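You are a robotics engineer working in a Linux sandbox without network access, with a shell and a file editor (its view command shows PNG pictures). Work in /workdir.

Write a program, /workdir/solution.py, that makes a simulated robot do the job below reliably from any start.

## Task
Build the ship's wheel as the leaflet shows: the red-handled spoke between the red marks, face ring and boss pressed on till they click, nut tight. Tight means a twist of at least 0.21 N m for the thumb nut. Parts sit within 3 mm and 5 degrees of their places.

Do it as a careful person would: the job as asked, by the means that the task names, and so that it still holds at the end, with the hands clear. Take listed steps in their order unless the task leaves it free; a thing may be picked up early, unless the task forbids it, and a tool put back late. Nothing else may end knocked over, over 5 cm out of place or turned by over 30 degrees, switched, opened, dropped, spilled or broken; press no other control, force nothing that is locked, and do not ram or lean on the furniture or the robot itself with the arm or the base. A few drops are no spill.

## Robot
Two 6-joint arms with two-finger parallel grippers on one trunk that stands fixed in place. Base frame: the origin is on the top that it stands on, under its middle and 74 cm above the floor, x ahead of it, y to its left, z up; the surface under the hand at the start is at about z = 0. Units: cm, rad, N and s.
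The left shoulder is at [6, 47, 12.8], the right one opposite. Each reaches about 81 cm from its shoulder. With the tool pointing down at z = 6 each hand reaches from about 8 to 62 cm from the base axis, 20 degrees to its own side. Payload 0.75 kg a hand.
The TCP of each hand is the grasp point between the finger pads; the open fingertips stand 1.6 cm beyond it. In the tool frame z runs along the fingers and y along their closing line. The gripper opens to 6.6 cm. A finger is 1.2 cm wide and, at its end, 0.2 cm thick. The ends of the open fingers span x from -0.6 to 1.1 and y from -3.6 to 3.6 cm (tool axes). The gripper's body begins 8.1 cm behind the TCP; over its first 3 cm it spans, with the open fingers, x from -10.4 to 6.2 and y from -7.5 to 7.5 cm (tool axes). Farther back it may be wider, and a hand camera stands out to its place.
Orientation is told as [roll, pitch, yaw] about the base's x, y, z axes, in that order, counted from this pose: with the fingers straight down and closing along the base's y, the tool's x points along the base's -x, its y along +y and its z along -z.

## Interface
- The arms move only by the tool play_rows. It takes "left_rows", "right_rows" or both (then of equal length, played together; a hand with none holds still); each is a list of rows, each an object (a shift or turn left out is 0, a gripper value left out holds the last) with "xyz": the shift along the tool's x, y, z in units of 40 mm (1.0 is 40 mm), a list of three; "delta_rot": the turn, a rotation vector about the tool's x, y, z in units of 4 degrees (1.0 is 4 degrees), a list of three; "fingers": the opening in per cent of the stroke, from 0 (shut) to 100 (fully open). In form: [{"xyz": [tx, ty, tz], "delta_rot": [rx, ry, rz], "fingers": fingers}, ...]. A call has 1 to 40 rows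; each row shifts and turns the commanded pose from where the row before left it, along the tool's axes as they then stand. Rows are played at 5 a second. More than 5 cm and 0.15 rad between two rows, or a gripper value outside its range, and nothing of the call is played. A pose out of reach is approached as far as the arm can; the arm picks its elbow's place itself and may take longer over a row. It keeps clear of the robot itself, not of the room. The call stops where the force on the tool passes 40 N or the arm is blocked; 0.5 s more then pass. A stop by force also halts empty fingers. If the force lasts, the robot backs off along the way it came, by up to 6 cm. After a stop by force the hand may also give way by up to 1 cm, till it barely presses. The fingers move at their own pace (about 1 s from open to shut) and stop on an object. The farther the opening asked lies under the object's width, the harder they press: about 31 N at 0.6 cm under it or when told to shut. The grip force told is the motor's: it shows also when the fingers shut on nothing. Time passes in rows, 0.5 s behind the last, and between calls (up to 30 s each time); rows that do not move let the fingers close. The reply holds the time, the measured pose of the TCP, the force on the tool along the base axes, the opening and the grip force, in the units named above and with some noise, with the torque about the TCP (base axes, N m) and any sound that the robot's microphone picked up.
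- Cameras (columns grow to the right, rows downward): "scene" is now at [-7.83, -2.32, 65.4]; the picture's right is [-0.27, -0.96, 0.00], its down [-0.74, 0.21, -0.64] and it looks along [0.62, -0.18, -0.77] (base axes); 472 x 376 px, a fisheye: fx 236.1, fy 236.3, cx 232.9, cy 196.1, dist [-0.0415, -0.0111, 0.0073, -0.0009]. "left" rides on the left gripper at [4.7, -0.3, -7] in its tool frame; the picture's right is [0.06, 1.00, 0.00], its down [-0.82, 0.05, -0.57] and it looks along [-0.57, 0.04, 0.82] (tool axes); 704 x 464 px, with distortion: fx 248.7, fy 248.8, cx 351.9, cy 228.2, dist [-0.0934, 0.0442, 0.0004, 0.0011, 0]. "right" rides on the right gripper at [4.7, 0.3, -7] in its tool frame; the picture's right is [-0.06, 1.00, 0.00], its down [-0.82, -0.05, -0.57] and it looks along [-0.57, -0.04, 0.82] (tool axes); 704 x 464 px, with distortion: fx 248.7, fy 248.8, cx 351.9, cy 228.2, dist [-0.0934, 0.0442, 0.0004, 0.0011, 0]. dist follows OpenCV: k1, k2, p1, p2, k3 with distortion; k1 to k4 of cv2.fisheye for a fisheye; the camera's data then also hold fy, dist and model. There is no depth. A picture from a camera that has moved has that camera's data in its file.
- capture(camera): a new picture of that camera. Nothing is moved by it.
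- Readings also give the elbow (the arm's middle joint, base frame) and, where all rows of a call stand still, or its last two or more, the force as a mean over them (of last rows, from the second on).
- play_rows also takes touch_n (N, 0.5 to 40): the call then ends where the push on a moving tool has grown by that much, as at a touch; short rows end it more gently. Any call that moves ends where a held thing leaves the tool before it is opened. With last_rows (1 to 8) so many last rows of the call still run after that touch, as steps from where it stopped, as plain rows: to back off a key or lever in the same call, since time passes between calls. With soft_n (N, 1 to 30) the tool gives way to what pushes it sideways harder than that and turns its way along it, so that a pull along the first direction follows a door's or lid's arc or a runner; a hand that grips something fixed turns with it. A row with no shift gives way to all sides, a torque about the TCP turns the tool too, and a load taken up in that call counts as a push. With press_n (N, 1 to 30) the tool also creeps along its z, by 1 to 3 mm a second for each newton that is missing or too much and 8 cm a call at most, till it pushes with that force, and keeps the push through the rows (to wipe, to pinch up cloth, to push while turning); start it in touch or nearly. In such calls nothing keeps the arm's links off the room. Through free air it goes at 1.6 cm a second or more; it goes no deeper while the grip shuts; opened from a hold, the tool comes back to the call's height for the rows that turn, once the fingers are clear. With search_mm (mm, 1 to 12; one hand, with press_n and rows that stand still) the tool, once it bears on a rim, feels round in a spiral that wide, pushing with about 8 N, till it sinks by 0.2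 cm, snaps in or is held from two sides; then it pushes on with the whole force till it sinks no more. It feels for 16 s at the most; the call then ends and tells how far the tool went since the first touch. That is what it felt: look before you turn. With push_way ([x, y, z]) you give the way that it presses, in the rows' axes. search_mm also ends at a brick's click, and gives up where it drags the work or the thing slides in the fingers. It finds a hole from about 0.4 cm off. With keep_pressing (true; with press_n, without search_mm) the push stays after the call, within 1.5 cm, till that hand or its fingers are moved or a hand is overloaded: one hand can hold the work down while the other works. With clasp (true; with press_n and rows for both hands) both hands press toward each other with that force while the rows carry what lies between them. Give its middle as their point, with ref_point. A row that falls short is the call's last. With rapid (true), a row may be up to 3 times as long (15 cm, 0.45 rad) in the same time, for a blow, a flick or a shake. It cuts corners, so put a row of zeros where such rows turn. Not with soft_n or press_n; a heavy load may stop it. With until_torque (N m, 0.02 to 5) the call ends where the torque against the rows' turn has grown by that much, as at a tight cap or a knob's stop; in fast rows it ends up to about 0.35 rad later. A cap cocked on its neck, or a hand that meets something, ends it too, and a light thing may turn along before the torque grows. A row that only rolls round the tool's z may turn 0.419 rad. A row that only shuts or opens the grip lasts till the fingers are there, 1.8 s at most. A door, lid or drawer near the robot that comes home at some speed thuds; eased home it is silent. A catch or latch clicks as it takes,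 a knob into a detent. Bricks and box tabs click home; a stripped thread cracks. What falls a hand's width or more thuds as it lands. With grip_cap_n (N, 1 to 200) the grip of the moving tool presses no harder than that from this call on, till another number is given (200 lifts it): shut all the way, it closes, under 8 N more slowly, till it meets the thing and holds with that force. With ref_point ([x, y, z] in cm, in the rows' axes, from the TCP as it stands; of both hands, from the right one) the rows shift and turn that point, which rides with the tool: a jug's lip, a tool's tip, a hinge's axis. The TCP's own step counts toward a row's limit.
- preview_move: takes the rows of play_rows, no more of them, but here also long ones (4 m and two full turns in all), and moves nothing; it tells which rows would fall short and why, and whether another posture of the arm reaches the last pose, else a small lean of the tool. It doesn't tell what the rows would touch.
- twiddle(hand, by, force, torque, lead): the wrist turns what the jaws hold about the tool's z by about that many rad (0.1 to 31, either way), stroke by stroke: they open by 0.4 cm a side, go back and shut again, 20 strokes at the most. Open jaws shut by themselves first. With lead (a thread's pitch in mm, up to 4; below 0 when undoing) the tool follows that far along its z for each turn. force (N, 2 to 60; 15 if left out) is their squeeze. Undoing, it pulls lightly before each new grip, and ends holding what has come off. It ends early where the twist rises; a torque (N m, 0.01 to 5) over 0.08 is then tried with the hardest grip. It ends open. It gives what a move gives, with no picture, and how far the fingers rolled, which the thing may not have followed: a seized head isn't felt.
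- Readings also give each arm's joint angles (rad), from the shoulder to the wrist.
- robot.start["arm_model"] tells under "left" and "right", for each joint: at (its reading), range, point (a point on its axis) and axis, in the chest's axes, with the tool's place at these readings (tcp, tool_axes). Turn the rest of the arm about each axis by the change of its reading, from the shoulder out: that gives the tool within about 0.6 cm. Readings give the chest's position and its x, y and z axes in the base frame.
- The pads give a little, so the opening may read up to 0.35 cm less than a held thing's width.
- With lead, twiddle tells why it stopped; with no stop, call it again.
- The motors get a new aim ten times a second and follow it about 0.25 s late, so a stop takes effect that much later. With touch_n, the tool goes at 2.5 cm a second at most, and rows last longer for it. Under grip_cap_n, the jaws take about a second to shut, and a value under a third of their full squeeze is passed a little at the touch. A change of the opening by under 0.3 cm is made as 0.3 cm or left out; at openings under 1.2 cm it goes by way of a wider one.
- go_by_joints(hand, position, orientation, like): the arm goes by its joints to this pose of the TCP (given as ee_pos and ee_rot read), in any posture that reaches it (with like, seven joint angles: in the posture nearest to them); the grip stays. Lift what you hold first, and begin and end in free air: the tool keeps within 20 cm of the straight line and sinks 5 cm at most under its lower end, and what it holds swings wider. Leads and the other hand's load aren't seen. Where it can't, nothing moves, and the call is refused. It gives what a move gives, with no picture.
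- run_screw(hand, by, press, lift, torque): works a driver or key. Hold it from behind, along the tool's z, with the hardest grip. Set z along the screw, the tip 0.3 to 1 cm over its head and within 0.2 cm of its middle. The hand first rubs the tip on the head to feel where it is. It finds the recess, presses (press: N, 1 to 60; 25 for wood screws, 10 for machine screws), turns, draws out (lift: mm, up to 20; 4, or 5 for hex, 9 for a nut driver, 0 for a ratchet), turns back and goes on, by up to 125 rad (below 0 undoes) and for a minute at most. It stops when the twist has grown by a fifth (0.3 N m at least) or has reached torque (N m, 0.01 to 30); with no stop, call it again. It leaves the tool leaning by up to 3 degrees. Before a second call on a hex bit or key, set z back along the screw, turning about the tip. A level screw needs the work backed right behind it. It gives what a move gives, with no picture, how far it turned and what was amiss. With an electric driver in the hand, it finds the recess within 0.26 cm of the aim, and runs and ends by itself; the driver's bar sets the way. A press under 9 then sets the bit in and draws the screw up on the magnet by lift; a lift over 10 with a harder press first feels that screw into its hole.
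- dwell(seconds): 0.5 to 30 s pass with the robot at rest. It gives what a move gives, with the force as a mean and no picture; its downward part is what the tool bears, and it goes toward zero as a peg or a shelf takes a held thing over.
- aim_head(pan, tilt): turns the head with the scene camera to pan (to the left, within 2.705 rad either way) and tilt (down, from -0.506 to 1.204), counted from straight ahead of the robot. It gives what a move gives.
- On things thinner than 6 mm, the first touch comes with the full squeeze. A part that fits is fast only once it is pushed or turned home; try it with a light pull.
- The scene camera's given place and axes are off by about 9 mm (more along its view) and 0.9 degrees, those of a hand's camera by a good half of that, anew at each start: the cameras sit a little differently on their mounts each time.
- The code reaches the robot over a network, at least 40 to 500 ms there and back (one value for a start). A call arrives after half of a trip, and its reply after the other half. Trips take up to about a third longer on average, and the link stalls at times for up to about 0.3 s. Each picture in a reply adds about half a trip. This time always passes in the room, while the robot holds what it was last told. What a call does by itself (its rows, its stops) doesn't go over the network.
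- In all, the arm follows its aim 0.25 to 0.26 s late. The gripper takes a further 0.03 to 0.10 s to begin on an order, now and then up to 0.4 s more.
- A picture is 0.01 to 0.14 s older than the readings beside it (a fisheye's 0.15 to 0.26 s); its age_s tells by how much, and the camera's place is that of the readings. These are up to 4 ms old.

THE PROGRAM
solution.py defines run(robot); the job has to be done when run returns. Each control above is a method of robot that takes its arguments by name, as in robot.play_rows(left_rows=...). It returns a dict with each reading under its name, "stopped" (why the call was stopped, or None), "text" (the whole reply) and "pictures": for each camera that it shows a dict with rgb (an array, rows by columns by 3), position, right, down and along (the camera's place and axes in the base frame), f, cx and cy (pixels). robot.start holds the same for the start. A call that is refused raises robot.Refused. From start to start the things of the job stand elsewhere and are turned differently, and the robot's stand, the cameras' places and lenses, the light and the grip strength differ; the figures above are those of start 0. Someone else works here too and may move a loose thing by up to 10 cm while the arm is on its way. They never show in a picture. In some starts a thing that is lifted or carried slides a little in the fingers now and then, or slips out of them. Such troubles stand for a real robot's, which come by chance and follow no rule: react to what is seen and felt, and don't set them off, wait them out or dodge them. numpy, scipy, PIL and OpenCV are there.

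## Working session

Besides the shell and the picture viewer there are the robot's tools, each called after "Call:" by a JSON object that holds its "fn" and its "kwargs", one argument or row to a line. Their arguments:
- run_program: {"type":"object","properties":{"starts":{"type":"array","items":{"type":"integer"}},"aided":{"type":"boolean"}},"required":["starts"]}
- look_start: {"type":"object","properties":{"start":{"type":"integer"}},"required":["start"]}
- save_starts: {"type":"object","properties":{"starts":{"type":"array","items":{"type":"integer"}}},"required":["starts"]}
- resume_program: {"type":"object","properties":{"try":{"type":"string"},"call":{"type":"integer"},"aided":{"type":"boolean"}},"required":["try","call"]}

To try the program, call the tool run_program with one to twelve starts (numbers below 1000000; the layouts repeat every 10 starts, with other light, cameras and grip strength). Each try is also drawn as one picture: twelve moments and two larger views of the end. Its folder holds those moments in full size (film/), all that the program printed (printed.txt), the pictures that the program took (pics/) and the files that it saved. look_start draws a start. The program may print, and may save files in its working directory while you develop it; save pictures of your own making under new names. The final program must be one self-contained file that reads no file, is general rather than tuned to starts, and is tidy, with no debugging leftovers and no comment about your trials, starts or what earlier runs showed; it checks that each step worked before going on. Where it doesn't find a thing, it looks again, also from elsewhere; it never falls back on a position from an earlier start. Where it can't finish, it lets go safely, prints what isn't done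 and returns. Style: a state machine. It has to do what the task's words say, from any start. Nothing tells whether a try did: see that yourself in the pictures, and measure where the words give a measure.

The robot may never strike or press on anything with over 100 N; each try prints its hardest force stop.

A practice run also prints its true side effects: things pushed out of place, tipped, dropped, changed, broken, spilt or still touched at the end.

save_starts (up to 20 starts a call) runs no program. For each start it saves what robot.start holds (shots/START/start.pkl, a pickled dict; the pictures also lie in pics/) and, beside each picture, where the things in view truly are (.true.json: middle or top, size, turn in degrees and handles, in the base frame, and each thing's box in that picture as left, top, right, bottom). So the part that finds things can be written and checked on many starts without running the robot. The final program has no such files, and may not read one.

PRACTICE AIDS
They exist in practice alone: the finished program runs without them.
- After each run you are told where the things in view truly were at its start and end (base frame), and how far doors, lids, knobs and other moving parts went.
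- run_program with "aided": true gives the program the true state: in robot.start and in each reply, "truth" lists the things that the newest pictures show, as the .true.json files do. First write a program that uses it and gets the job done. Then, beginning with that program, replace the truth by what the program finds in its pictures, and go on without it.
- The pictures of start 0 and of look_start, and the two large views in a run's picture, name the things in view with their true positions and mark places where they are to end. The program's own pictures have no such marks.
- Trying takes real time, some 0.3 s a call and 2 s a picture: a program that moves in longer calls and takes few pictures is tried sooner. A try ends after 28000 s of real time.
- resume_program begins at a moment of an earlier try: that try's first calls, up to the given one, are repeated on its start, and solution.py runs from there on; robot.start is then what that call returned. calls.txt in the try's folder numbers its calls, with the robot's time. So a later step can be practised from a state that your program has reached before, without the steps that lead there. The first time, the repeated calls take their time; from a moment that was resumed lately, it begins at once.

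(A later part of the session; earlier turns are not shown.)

View /workdir/tmp/m.png

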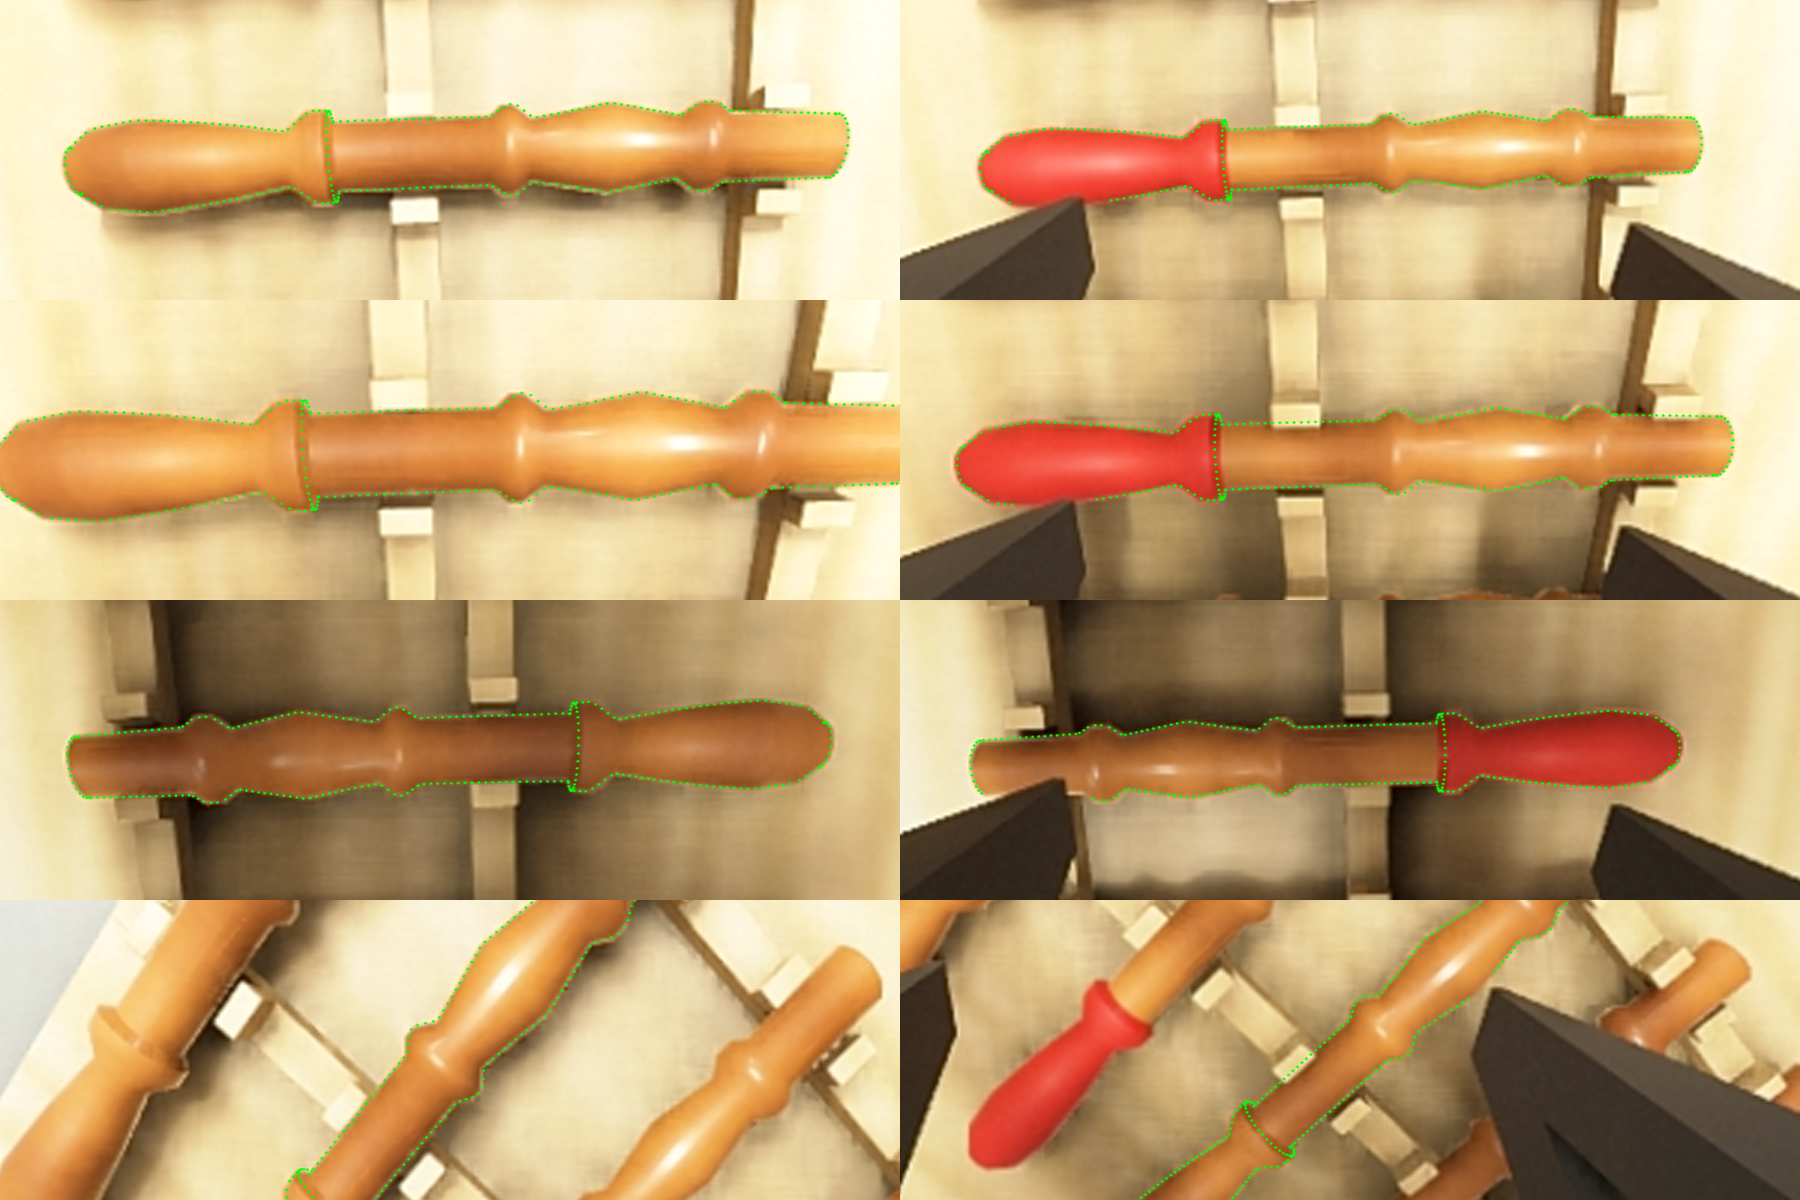

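```bash
cd /workdir; ls; ls src dev runs; wc -l src/* dev/*.py; cat src/a_geometry.py
```

```text
dev
pics
runs
shots
solution.py
src
start0
tmp
dev:
base0.py
base1.py
core.py
e1.py
e2.py
e3.py
e4.py
ffit.py
kerr.py
kerr2.py
kin.py
lathe.py
models.py
mont.py
sag.py
wba.py
wfit.py

runs:
002_start1
003_start0
004_start0
005_start10
005_start8
006_start10

src:
a_geometry.py
b_view.py
c_models.py
   86 src/a_geometry.py
  168 src/b_view.py
   72 src/c_models.py
   40 dev/base0.py
   46 dev/base1.py
   86 dev/core.py
   26 dev/e1.py
   18 dev/e2.py
   32 dev/e3.py
   26 dev/e4.py
   64 dev/ffit.py
   19 dev/kerr.py
   20 dev/kerr2.py
   34 dev/kin.py
   63 dev/lathe.py
   52 dev/models.py
   12 dev/mont.py
   16 dev/sag.py
   37 dev/wba.py
  105 dev/wfit.py
 1022 total
"""Builds the ship's wheel: spokes, face ring, hub plate, thumb nut and boss.

The parts are found by fitting models of their edges to the pictures. The same fits calibrate each
arm and its camera. A state machine takes the leaflet's steps in order and checks each of them.
Lengths are in cm, angles in rad; a pose is a 4 x 4 matrix, in the base frame unless named otherwise.
"""
import cv2
import numpy as np
from numpy.linalg import inv, norm
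from scipy.spatial.transform import Rotation

PI = np.pi
UP = np.array([0.0, 0.0, 1.0])
DOWNWARD = np.diag([-1.0, 1.0, -1.0])


class Trouble(Exception):
    """A step did not go as planned."""


# ---------------------------------------------------------------- geometry

def pose(position=(0, 0, 0), rotation=np.eye(3)):
    result = np.eye(4)
    result[:3, :3], result[:3, 3] = rotation, position
    return result


def turn(vector):
    return cv2.Rodrigues(np.array(vector, float))[0]


def turn_z(angle):
    return turn([0, 0, angle])


def turn_vector(rotation):
    return Rotation.from_matrix(rotation).as_rotvec()


def nudge(six):
    return pose(six[:3], turn(six[3:6]))


def shifted(frame, shift):
    return pose(shift) @ frame


def difference(goal, now):
    """Shift and turn, along the base axes, that lead from one pose to another."""
    return np.r_[goal[:3, 3] - now[:3, 3], turn_vector(goal[:3, :3] @ now[:3, :3].T)]


def carry(frame, points):
    return np.asarray(points) @ frame[:3, :3].T + frame[:3, 3]


def unit(vectors):
    return vectors / np.maximum(norm(vectors, axis=-1, keepdims=True), 1e-9)


def heading(angle):
    return np.array([np.cos(angle), np.sin(angle), 0.0])


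def bearing(vector):
    return np.arctan2(vector[1], vector[0])


def wrap(angle, period=2 * PI):
    return (angle + period / 2) % period - period / 2


def turn_between(start, end):
    axis = np.cross(start, end)
    return turn(unit(axis) * np.arctan2(norm(axis), np.dot(start, end)))


def tool_axes(yaw, pitch=0.0):
    """Fingers down, the camera looking along yaw; a positive pitch makes it look more steeply down."""
    return turn_z(yaw) @ turn([0, pitch, 0]) @ DOWNWARD


def slopes(function, at, step=1e-4):
    value = function(at)
    return value, np.array([(function(at + step * e) - value) / step for e in np.eye(len(at))]).T
```

```bash
cd /workdir; cat src/b_view.py src/c_models.py
```

```text
# ---------------------------------------------------------------- pictures

class View:
    """A picture with its lens, its camera's pose and a mask of what is hidden in it."""

    def __init__(self, picture):
        self.image = cv2.GaussianBlur(picture["rgb"].astype(np.float32), (0, 0), 0.7)
        self.size = np.array(self.image.shape[1::-1])
        self.focus = np.array([picture["f"], picture.get("fy", picture["f"])])
        self.centre = np.array([picture["cx"], picture["cy"]])
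        self.dist = np.array(picture.get("dist", np.zeros(5)), float)
        self.fisheye = picture.get("model") == "fisheye"
        axes = np.array([picture["right"], picture["down"], picture["along"]]).T
        self.pose = pose(picture["position"], Rotation.from_matrix(axes).as_matrix())
        self.hidden = np.zeros(self.image.shape[:2], np.uint8)
        self.tool = None

    @property
    def eye(self):
        return self.pose[:3, 3]

    def project(self, points):
        local = (points - self.eye) @ self.pose[:3, :3]
        flat = np.clip(local[..., :2] / np.maximum(local[..., 2:], 0.05), -8, 8)
        r2, k = (flat ** 2).sum(-1, keepdims=True), self.dist
        if self.fisheye:
            radius = np.sqrt(r2) + 1e-9
            angle = np.arctan(radius)
            bent = flat * angle * np.polyval([k[3], k[2], k[1], k[0], 1], angle ** 2) / radius
        else:
            x, y = flat[..., :1], flat[..., 1:]
            bent = flat * (1 + r2 * (k[0] + r2 * (k[1] + r2 * k[4])))
            bent += np.concatenate([2 * k[2] * x * y + k[3] * (r2 + 2 * x * x),
                                    2 * k[3] * x * y + k[2] * (r2 + 2 * y * y)], -1)
        return bent * self.focus + self.centre

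    def ray(self, pixel):
        """The direction in which a pixel looks."""
        flat = ((np.asarray(pixel, float) - self.centre) / self.focus).reshape(1, 1, 2)
        if self.fisheye:
            flat = cv2.fisheye.undistortPoints(flat, np.eye(3), self.dist)
        else:
            flat = cv2.undistortPointsIter(flat, np.eye(3), self.dist, None, None, (3, 30, 1e-8))
        return self.pose[:3, :3] @ unit(np.r_[flat.ravel(), 1])

    def sample(self, pixels, image=None):
        grid = np.clip(pixels, -9, 9999).reshape(len(pixels), -1, 2).astype(np.float32)
        values = cv2.remap(self.image if image is None else image, grid, None, cv2.INTER_LINEAR,
                           borderMode=cv2.BORDER_REPLICATE)
        return values.reshape(pixels.shape[:-1] + values.shape[2:])

    def shows(self, pixels):
        inside = np.all((pixels > 2) & (pixels < self.size - 3), -1)
        return inside & (self.sample(pixels, self.hidden) == 0)

    def colours(self, points):
        """The colours at those of the points that are in sight."""
        pixels = self.project(np.reshape(points, (-1, 3)))
        return self.sample(pixels)[self.shows(pixels)]

    def hide(self, pixels, margin=3):
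        corners = np.clip(pixels, -5000, 5000).round().astype(np.int32)
        cv2.fillPoly(self.hidden, [corners], 255)
        cv2.polylines(self.hidden, [corners], True, 255, 2 * margin + 1)

    def from_above(self, middle, half, cell):
        """The picture laid onto the level plane through middle: colours, what is in sight, and the places."""
        steps = np.arange(-half, half + cell / 2, cell)
        places = np.stack([*np.meshgrid(steps, steps, indexing="ij"), np.zeros((len(steps),) * 2)], -1) + middle
        pixels = self.project(places)
        return self.sample(pixels), self.shows(pixels), places

    def place_edges(self, frame, outline):
        """Pixels and normals of an outline (rows of point and tangent) that stands at frame."""
        pixels = self.project(carry(frame, outline[:, :3]))
        along = unit(self.project(carry(frame, outline[:, :3] + 0.01 * outline[:, 3:])) - pixels)
        return pixels, along[:, ::-1] * [1, -1]

    def find_edges(self, pixels, normals, reach, darker_ahead=False):
        """The likeliest edge on each normal: its pixel and its contrast."""
        steps = np.arange(-reach - 1.5, reach + 1.6, 0.5)
        line = pixels[:, None] + steps[:, None] * normals[:, None]
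        beside = 1.2 * normals[:, None, ::-1] * [1, -1]
        colour = (self.sample(line - beside) + self.sample(line) + self.sample(line + beside)) / 3
        change = (colour[:, 3:-1] - colour[:, 1:-3] + colour[:, 4:] - colour[:, :-4]) / 3
        steps = steps[2:-2]
        strength = np.sqrt((change ** 2).mean(-1) + 3 * change.var(-1))
        if darker_ahead:
            strength *= change.sum(-1) < 0
        contrast = strength / (colour[:, 2:-2].mean(-1) + 30)
        peaks = (strength[:, 1:-1] >= strength[:, 2:]) & (strength[:, 1:-1] > strength[:, :-2])
        score = peaks * np.sqrt(contrast[:, 1:-1]) * np.exp(-0.75 * (steps[1:-1] / reach) ** 2)
        each, best = np.arange(len(pixels)), score.argmax(1) + 1
        before, top, after = (strength[each, best + i] for i in (-1, 0, 1))
        offset = steps[best] + 0.5 * np.clip(0.5 * (before - after) / np.minimum(before - 2 * top + after, -1e-6),
                                             -0.5, 0.5)
        return pixels + offset[:, None] * normals, contrast[each, best] * (score.max(1) > 0)


class Fit:
    """A model's pose in a picture, the share of its outline found there, and the count of points in sight."""

    def __init__(self, frame, quality=0.0, count=0, found=None):
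        self.pose, self.quality, self.count, self.found = frame, quality, count, found

    def good(self, quality=0.6, count=25):
        return self.quality >= quality and self.count >= count


def edge_weights(contrast, misses, reach):
    return np.minimum(contrast / 0.08, 1) * (contrast > 0.015) / (1 + (misses / (0.3 * reach)) ** 2) ** 2


def fit_outline(view, model, guess, spread, reaches=(7, 5, 3, 2, 2), expected=None):
    """Moves a model onto the picture's edges. spread is the doubt of the expected pose, along its own axes."""
    frame, expected = guess, guess if expected is None else expected
    firmness = 1 / np.asarray(spread, float) ** 2
    for reach in reaches:
        outline = model.outline(carry(inv(frame), view.eye))
        pixels, normals = view.place_edges(frame, outline)
        seen = view.shows(pixels)
        if seen.sum() < 8:
            return Fit(guess)
        points, normals = outline[seen, :3], normals[seen]
        targets, contrast = view.find_edges(pixels[seen], normals, reach)
        for _ in range(3):
            misses, by_shift = slopes(
                lambda shift: ((view.project(carry(frame, points + shift)) - targets) * normals).sum(1), np.zeros(3))
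            slope = np.c_[by_shift, np.cross(points, by_shift)]
            weights = edge_weights(contrast, misses, reach)
            away = inv(expected) @ frame
            away = np.r_[away[:3, 3], turn_vector(away[:3, :3])]
            frame = frame @ nudge(-np.linalg.solve(slope.T @ (slope * weights[:, None]) + np.diag(firmness),
                                                   slope.T @ (weights * misses) + firmness * away))
    found = (np.abs(misses) < 0.9) & (contrast > 0.02)
    if DEBUG: DEBUG.fit(view, frame, points, found, type(model).__name__)  #DBG
    return Fit(frame, found.mean(), len(found), points[found])


def search_outline(view, model, guesses, reach, keep=1):
    """Slides each guess across the picture by up to reach pixels; gives those that meet the most edges."""
    level = np.log(cv2.GaussianBlur(view.image, (0, 0), 0.8) + 25)
    gx, gy = cv2.Sobel(level, -1, 1, 0) / 8, cv2.Sobel(level, -1, 0, 1) / 8
    xx, xy, yy = ((a * b).mean(2) + 3 * ((a * b).mean(2) - a.mean(2) * b.mean(2))
                  for a, b in ((gx, gx), (gx, gy), (gy, gy)))
    across = [np.minimum(np.sqrt(np.abs(c * c * xx + 2 * c * s * xy + s * s * yy)), 0.06).astype(np.float32)
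              for c, s, _ in map(heading, np.arange(8) * PI / 8)]
    maps = [cv2.GaussianBlur(across[i] - 0.7 * across[(i + 4) % 8], (0, 0), 1.3) * (view.hidden == 0)
            for i in range(8)]
    maps = np.pad(maps, ((0, 0), (reach, reach), (reach, reach)))
    results = []
    for guess in guesses:
        outline = model.outline(carry(inv(guess), view.eye))
        pixels, normals = view.place_edges(guess, outline[::1 + len(outline) // 250])
        seen = np.all((pixels > 0) & (pixels < view.size - 1), -1)
        if seen.sum() < 8:
            continue
        bins = np.round(bearing(normals[seen].T) / PI * 8).astype(int) % 8
        score = sum(maps[b, y:y + 2 * reach + 1:2, x:x + 2 * reach + 1:2]
                    for b, (x, y) in zip(bins, pixels[seen].round().astype(int))) / len(pixels)
        row, column = np.unravel_index(score.argmax(), score.shape)
        middle = pixels[seen].mean(0)
        start, end = view.ray(middle), view.ray(middle + [2 * column - reach, 2 * row - reach])
        swung = pose(view.eye, turn_between(start, end)) @ pose(-view.eye) @ guess
        results.append((score.max(), swung))
    return [frame for _, frame in sorted(results, key=lambda result: -result[0])[:keep]]


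# ---------------------------------------------------------------- models of the parts

def line_edge(start, end, count):
    start, end = np.array(start, float), np.array(end, float)
    shares = np.arange(1, count + 1)[:, None] / (count + 1)
    return np.c_[start + shares * (end - start), np.tile(unit(end - start), (count, 1))]


def arc_edge(radius, height, count, start=0.0, end=2 * PI, middle=(0, 0)):
    angles = start + (end - start) * (np.arange(count) + 0.5) / count
    cos, sin = np.cos(angles), np.sin(angles)
    return np.c_[middle[0] + radius * cos, middle[1] + radius * sin, np.full(count, height), -sin, cos, 0 * cos]


def unobstructed(outline, eye, filled, distances):
    """The part of an outline from which the way to the eye is free."""
    ways = outline[:, None, :3] + distances[:, None] * unit(eye - outline[:, :3])[:, None]
    return outline[~filled(ways).any(1)]


class Turned:
    """A part turned about its z, given by its section (radius, height).

    Its outline is made of its creases (circles), the given further edges and, where it is smooth, its silhouette.
    """
    CELL = 0.02

    def __init__(self, section, creases, spacing, smooth=False, further=()):
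        self.section = np.array(section, float)
        self.radius, self.height = self.section.max(0)
        self.fixed = np.vstack([arc_edge(r, z, max(12, int(2 * PI * r / spacing))) for r, z in creases] + list(further))
        solid = np.zeros((int(self.height / self.CELL) + 9, int(self.radius / self.CELL) + 9), np.uint8)
        both_sides = np.vstack([self.section, self.section[::-1] * [-1, 1]]) if smooth else self.section
        cv2.fillPoly(solid, [(both_sides / self.CELL + [0, 4]).round().astype(np.int32)], 1)
        self.solid = cv2.erode(solid, np.ones((5, 5), np.uint8)).astype(bool)
        self.skin = np.zeros((0, 4))
        if smooth:
            for start, end in zip(self.section[:-1], self.section[1:]):
                if end[1] > start[1]:
                    count = max(1, round(norm(end - start) / spacing))
                    places = start + (np.arange(count)[:, None] + 0.5) / count * (end - start)
                    self.skin = np.vstack([self.skin, np.c_[places, np.tile(unit(end - start)[::-1] * [1, -1],
                                                                            (count, 1))]])

    def filled(self, points):
        rows = np.clip(points[..., 2] / self.CELL + 4.5, 0, len(self.solid) - 1).astype(int)
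        columns = np.minimum(norm(points[..., :2], axis=-1) / self.CELL + 0.5, self.solid.shape[1] - 1).astype(int)
        return self.solid[rows, columns]

    def outline(self, eye):
        edges = [self.fixed]
        r, z, outward, upward = self.skin.T
        cosine = (r + upward / outward * (z - eye[2])) / max(norm(eye[:2]), 1e-6)
        for side in (1, -1):
            angles = bearing(eye) + side * np.arccos(np.clip(cosine, -1, 1))
            points = np.c_[r * np.cos(angles), r * np.sin(angles), z]
            normals = np.c_[outward * np.cos(angles), outward * np.sin(angles), upward]
            edges.append(np.c_[points, unit(np.cross(normals, eye - points))][np.abs(cosine) < 1])
        return unobstructed(np.vstack(edges), eye, self.filled, np.geomspace(0.08, 3, 16))

    def hide_in(self, view, frame):
        """Masks the part in a view, so that its edges are not taken for those of another."""
        for start, end in zip(self.section[:-1], self.section[1:]):
            count = 48 if self.radius > 5 else 16
            circles = [view.project(carry(frame, arc_edge(r, z, count)[:, :3])) for r, z in (start, end)]
            if self.radius > 5:
                for i in range(count):
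                    view.hide(np.array([circles[0][i - 1], circles[0][i], circles[1][i], circles[1][i - 1]]), 2)
            else:
                view.hide(cv2.convexHull(np.vstack(circles).astype(np.float32))[:, 0], 2)
```

```bash
cd /workdir; cat dev/base1.py dev/kin.py dev/lathe.py
```

```text
import numpy as np, cv2, pickle, time
from scipy.spatial.transform import Rotation as Rot
np.set_printoptions(precision=3, suppress=True, linewidth=200)
R0 = np.diag([-1.0, 1.0, -1.0])
def rot_of(rpy): return Rot.from_euler('xyz', rpy).as_matrix() @ R0
def rpy_of(R): return Rot.from_matrix(R @ R0).as_euler('xyz')
class Dev:
    def __init__(s, robot):
        s.r = robot; s.last = robot.start; s.log=[]; s.n=0
        s.cmd={h:s.pose(h) for h in ('left','right')}
    def pose(s, h):
        return np.array(s.last[h+'_ee_pos']), rot_of(s.last[h+'_ee_rot'])
    def call(s, name, **k):
        r = getattr(s.r, name)(**k)
        if 'left_ee_pos' in r or 'right_ee_pos' in r: s.last = {**s.last, **r}
        s.log.append((name,k,r,dict(s.cmd),s.last))
        return r
    def rows(s, h, p, R, step=3.0, rstep=0.12, fingers=None):
        p0, Ra = s.cmd[h]
        rv = Rot.from_matrix(Ra.T @ R).as_rotvec()
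        n = int(max(1, np.ceil(np.linalg.norm(p-p0)/step), np.ceil(np.linalg.norm(rv)/rstep)))
        out=[]
        for i in range(n):
            Ri = Ra @ Rot.from_rotvec(rv*i/n).as_matrix()
            row = dict(xyz=(Ri.T @ (p-p0)/n/4).tolist(), delta_rot=(np.degrees(rv)/n/4).tolist())
            if fingers is not None: row['fingers']=fingers
            out.append(row)
        s.cmd[h]=(p,R)
        return out
    def go(s, h, p, rpy, quiet=False, **k):
        p=np.array(p,float); R=rot_of(rpy) if np.ndim(rpy)==1 else rpy
        opts={a:k.pop(a) for a in list(k) if a not in ('step','rstep','fingers')}
        rows=s.rows(h,p,R,**k)
        for i in range(0,len(rows),40):
            r=s.call('play_rows', **{h+'_rows':rows[i:i+40]}, **opts)
        if not quiet: s.show(h)
        return r
    def show(s,h,tag=''):
        p,R=s.cmd[h]; q,Q=s.pose(h); r=s.last
        print(tag,h,p,rpy_of(R),'err',q-p,np.degrees(Rot.from_matrix(Q@R.T).as_rotvec()).round(1),'F',r[h+'_ft_force'],r[h+'_joint angles'],r['stopped'],r['time'])
    def shot(s, cam, name):
        r=s.call('capture',camera=cam); r['name']=name
        cv2.imwrite(name+'.png', r['pictures'][cam]['rgb'][...,::-1])
        return r
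    def save(s):
        pickle.dump((s.r.start,s.log),open('log.pkl','wb'))
class Chain:
    """Kinematics of one arm (base frame)."""
    LIVE = [0, 1, 3, 4, 5, 6]
    def __init__(self, model, chest):
        self.at = np.array(model['at'])[self.LIVE]
        self.limits = np.array(model['range'])[self.LIVE]
        self.points = np.array(model['point'])[self.LIVE] + chest
        axes = np.array(model['axis'])[self.LIVE]
        self.axes = axes / np.linalg.norm(axes, axis=1)[:, None]
        self.home = np.eye(4)
        self.home[:3, :3] = Rot.from_matrix(np.array(model['tool_axes']).T).as_matrix()
        self.home[:3, 3] = np.array(model['tcp']) + chest
    def forward(self, q, jac=False):
        T = np.eye(4); ax=[]; pt=[]
        for a, p, d in zip(self.axes, self.points, q - self.at):
            ax.append(T[:3,:3]@a); pt.append(T[:3,:3]@p+T[:3,3])
            S = np.eye(4); S[:3,:3] = cv2.Rodrigues(a*d)[0]; S[:3,3] = p - S[:3,:3]@p
            T = T @ S
        T = T @ self.home
        if not jac: return T
        ax=np.array(ax)
        return T, np.vstack([np.cross(ax, T[:3,3]-np.array(pt)).T, ax.T])
    def inverse(self, T, q):
        q=np.array(q,float)
        for _ in range(40):
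            F,J=self.forward(q,True)
            e=np.r_[T[:3,3]-F[:3,3], Rot.from_matrix(T[:3,:3]@F[:3,:3].T).as_rotvec()]
            dq=np.linalg.lstsq(J,e,rcond=None)[0]
            m=np.abs(dq).max()
            q+=dq*min(1,0.4/max(m,1e-9))
            if m<1e-6: break
        return q
def mk(p,R):
    T=np.eye(4); T[:3,:3]=R; T[:3,3]=p; return T
import sys; sys.path.insert(0,'/workdir/dev')
import pickle, core
DEBUG=None
for f in ('a_geometry','b_view','c_models'): exec(open(f'/workdir/src/{f}.py').read())
np.set_printoptions(precision=3, suppress=True, linewidth=200)
st,log=pickle.load(open('/workdir/runs/006_start10/log.pkl','rb'))
TR={}
for t in st['truth']: TR.setdefault(t['name'],[]).append(t)
MX={'left':[.406,-.237,.594,-.0083,-.0064,0],'right':[-.359,-.165,-.141,.002,-.0014,-.004]}
DQ={'left':np.radians([-0.234,-0.089,-0.455,-0.088,0.801,-1.868]),'right':np.radians([0.029,-0.351,-0.056,2.345,-2.136,3.871])}
Rot=Rotation
exec(open('/workdir/dev/kin.py').read())
V={}
for n,k,r,cmd,last in log:
    if n=='capture':
        h=k['camera']; v=View(r['pictures'][h]); v.rgb=r['pictures'][h]['rgb']; C=Chain(st['arm_model'][h],np.array(st['chest position'])); M=core.nominal_mount(h)
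        q=C.inverse(v.pose@inv(M),np.array(last[h+'_joint angles'])[C.LIVE]); x=np.array(MX[h])
        v.tool=C.forward(q+DQ[h]); v.pose=v.tool@pose(M[:3,3]+x[:3],turn(x[3:])@M[:3,:3]); V[r['name']]=v
        o=last[h+'_opening']/2
        for s in (1,-1): v.hide(v.project(carry(v.tool,[(-2.57,s*(o+.67),-5),(-.17,s*o,1.6),(.81,s*o,1.6),(.81,s*(o+.2),1.6),(1.57,s*(o+1.86),-2.2),(1.57,s*(o+5),-2.2),(1.57,s*(o+9),-2.2),(-2.57,s*(o+9),-5),(-2.57,s*(o+4),-5)])))
def show(v,frame,model,box,scale=3):
    E=model.outline(carry(inv(frame),v.eye)); uv=v.project(carry(frame,E[:,:3])); c=uv[v.shows(uv)].mean(0).astype(int)
    x0,y0=max(0,c[0]-box[0]),max(0,c[1]-box[1])
    return core.draw(v,uv[v.shows(uv)],scale=scale,gamma=.8,box=(x0,y0,x0+2*box[0],y0+2*box[1]))
def bundle(make,p,obs,reaches,prior,spread):
    p=np.array(p,float); p0=p.copy()
    for reach in reaches:
        m=make(p); ms=[make(p+e*0.02) for e in np.eye(len(p))]; A=np.diag(1/np.array(prior)**2); b=A@(p-p0); qs=[]
        for o in obs:
            v=o[0]; F=fit_outline(v,m,o[1],spread,(reach,),o[2]); o[1]=fr=F.pose; qs.append(F.quality)
            if F.quality<.4: continue
            eye=carry(inv(fr),v.eye); global unobstructed; keep=unobstructed; Ev=m.outline(eye)
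            unobstructed=lambda o,*a:o
            E=m.outline(eye); uv,n=v.place_edges(fr,Ev); ok=v.shows(uv); Ev,uv,n=Ev[ok],uv[ok],n[ok]; t,c=v.find_edges(uv,n,reach)
            r=((uv-t)*n).sum(1); Jp=[]
            for mm in ms:
                E2=mm.outline(eye); u2,n2=v.place_edges(fr,E2)
                i=np.argmin(((Ev[:,None,:3]-E2[None,:,:3])**2).sum(-1),1)
                Jp.append(np.clip(((u2[i]-uv)*n).sum(1)/0.02,-60,60))
            unobstructed=keep
            Jp=np.array(Jp).T; _,G=slopes(lambda s:((v.project(carry(fr,Ev[:,:3]+s))-t)*n).sum(1),np.zeros(3)); Jx=np.c_[G,np.cross(Ev[:,:3],G)]
            w=edge_weights(c,r,reach); H=Jx.T@(Jx*w[:,None])+np.diag(1/np.array(spread)**2); B=Jx.T@(Jp*w[:,None])
            A+=Jp.T@(Jp*w[:,None])-B.T@np.linalg.solve(H,B); b+=Jp.T@(w*r)
        p-=np.linalg.solve(A,b)
    print(p,np.round(qs,2)); return p
if __name__=='__main__':
    Z=[0,2.0,2.25,2.45,2.75,3.3,4.05,4.8,5.3,5.6,5.75,6.0,8.62,8.62,9.0,9.35,10.2,11.2,12.0,12.6,13.1]
    R=[.52,.52,.68,.68,.5,.6,.68,.6,.5,.66,.66,.52,.52,.72,.72,.46,.55,.68,.72,.6,.25]
    def make(p):
        r=p[:21].copy(); z=p[21:].copy(); z[13]=z[12]
        sec=[(0,0)]+list(zip(r,z))+[(0,z[-1])]
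        return Turned(sec,[(r[0],0),(r[13],z[13]),(r[-1],z[-1])],0.12,True)
    m=make(np.r_[R,Z]); obs=[]
    for n,v in V.items():
        if n[0]!='s': continue
        for t in TR['spoke']+TR['red handled spoke']:
            d=heading(np.radians(t['yaw']+90)); fr=pose(np.array(t['centre'])-6.55*d,np.c_[UP,np.cross(d,UP),d])
            uv=v.project(carry(fr,[[0,0,z] for z in (0,3,6,9,13)]))
            if v.shows(uv).sum()<4 or abs(t['centre'][1]-30.9)>4: continue
            g=search_outline(v,m,[fr],14)[0]; obs.append([v,g,g])
    p=bundle(make,np.r_[R,Z],obs,(4,3,3,2,2,2),[.3]*21+[1e-4]+[.1]*19+[1e-4],[.3,.5,.5,.03,.02,.01])
    for o in obs: print(carry(o[1],[0,0,6.55]),o[1][:3,2],end=';')
    m=make(p); core.montage([show(o[0],o[1],m,(150,50)) for o in obs[6:14]],2)
```

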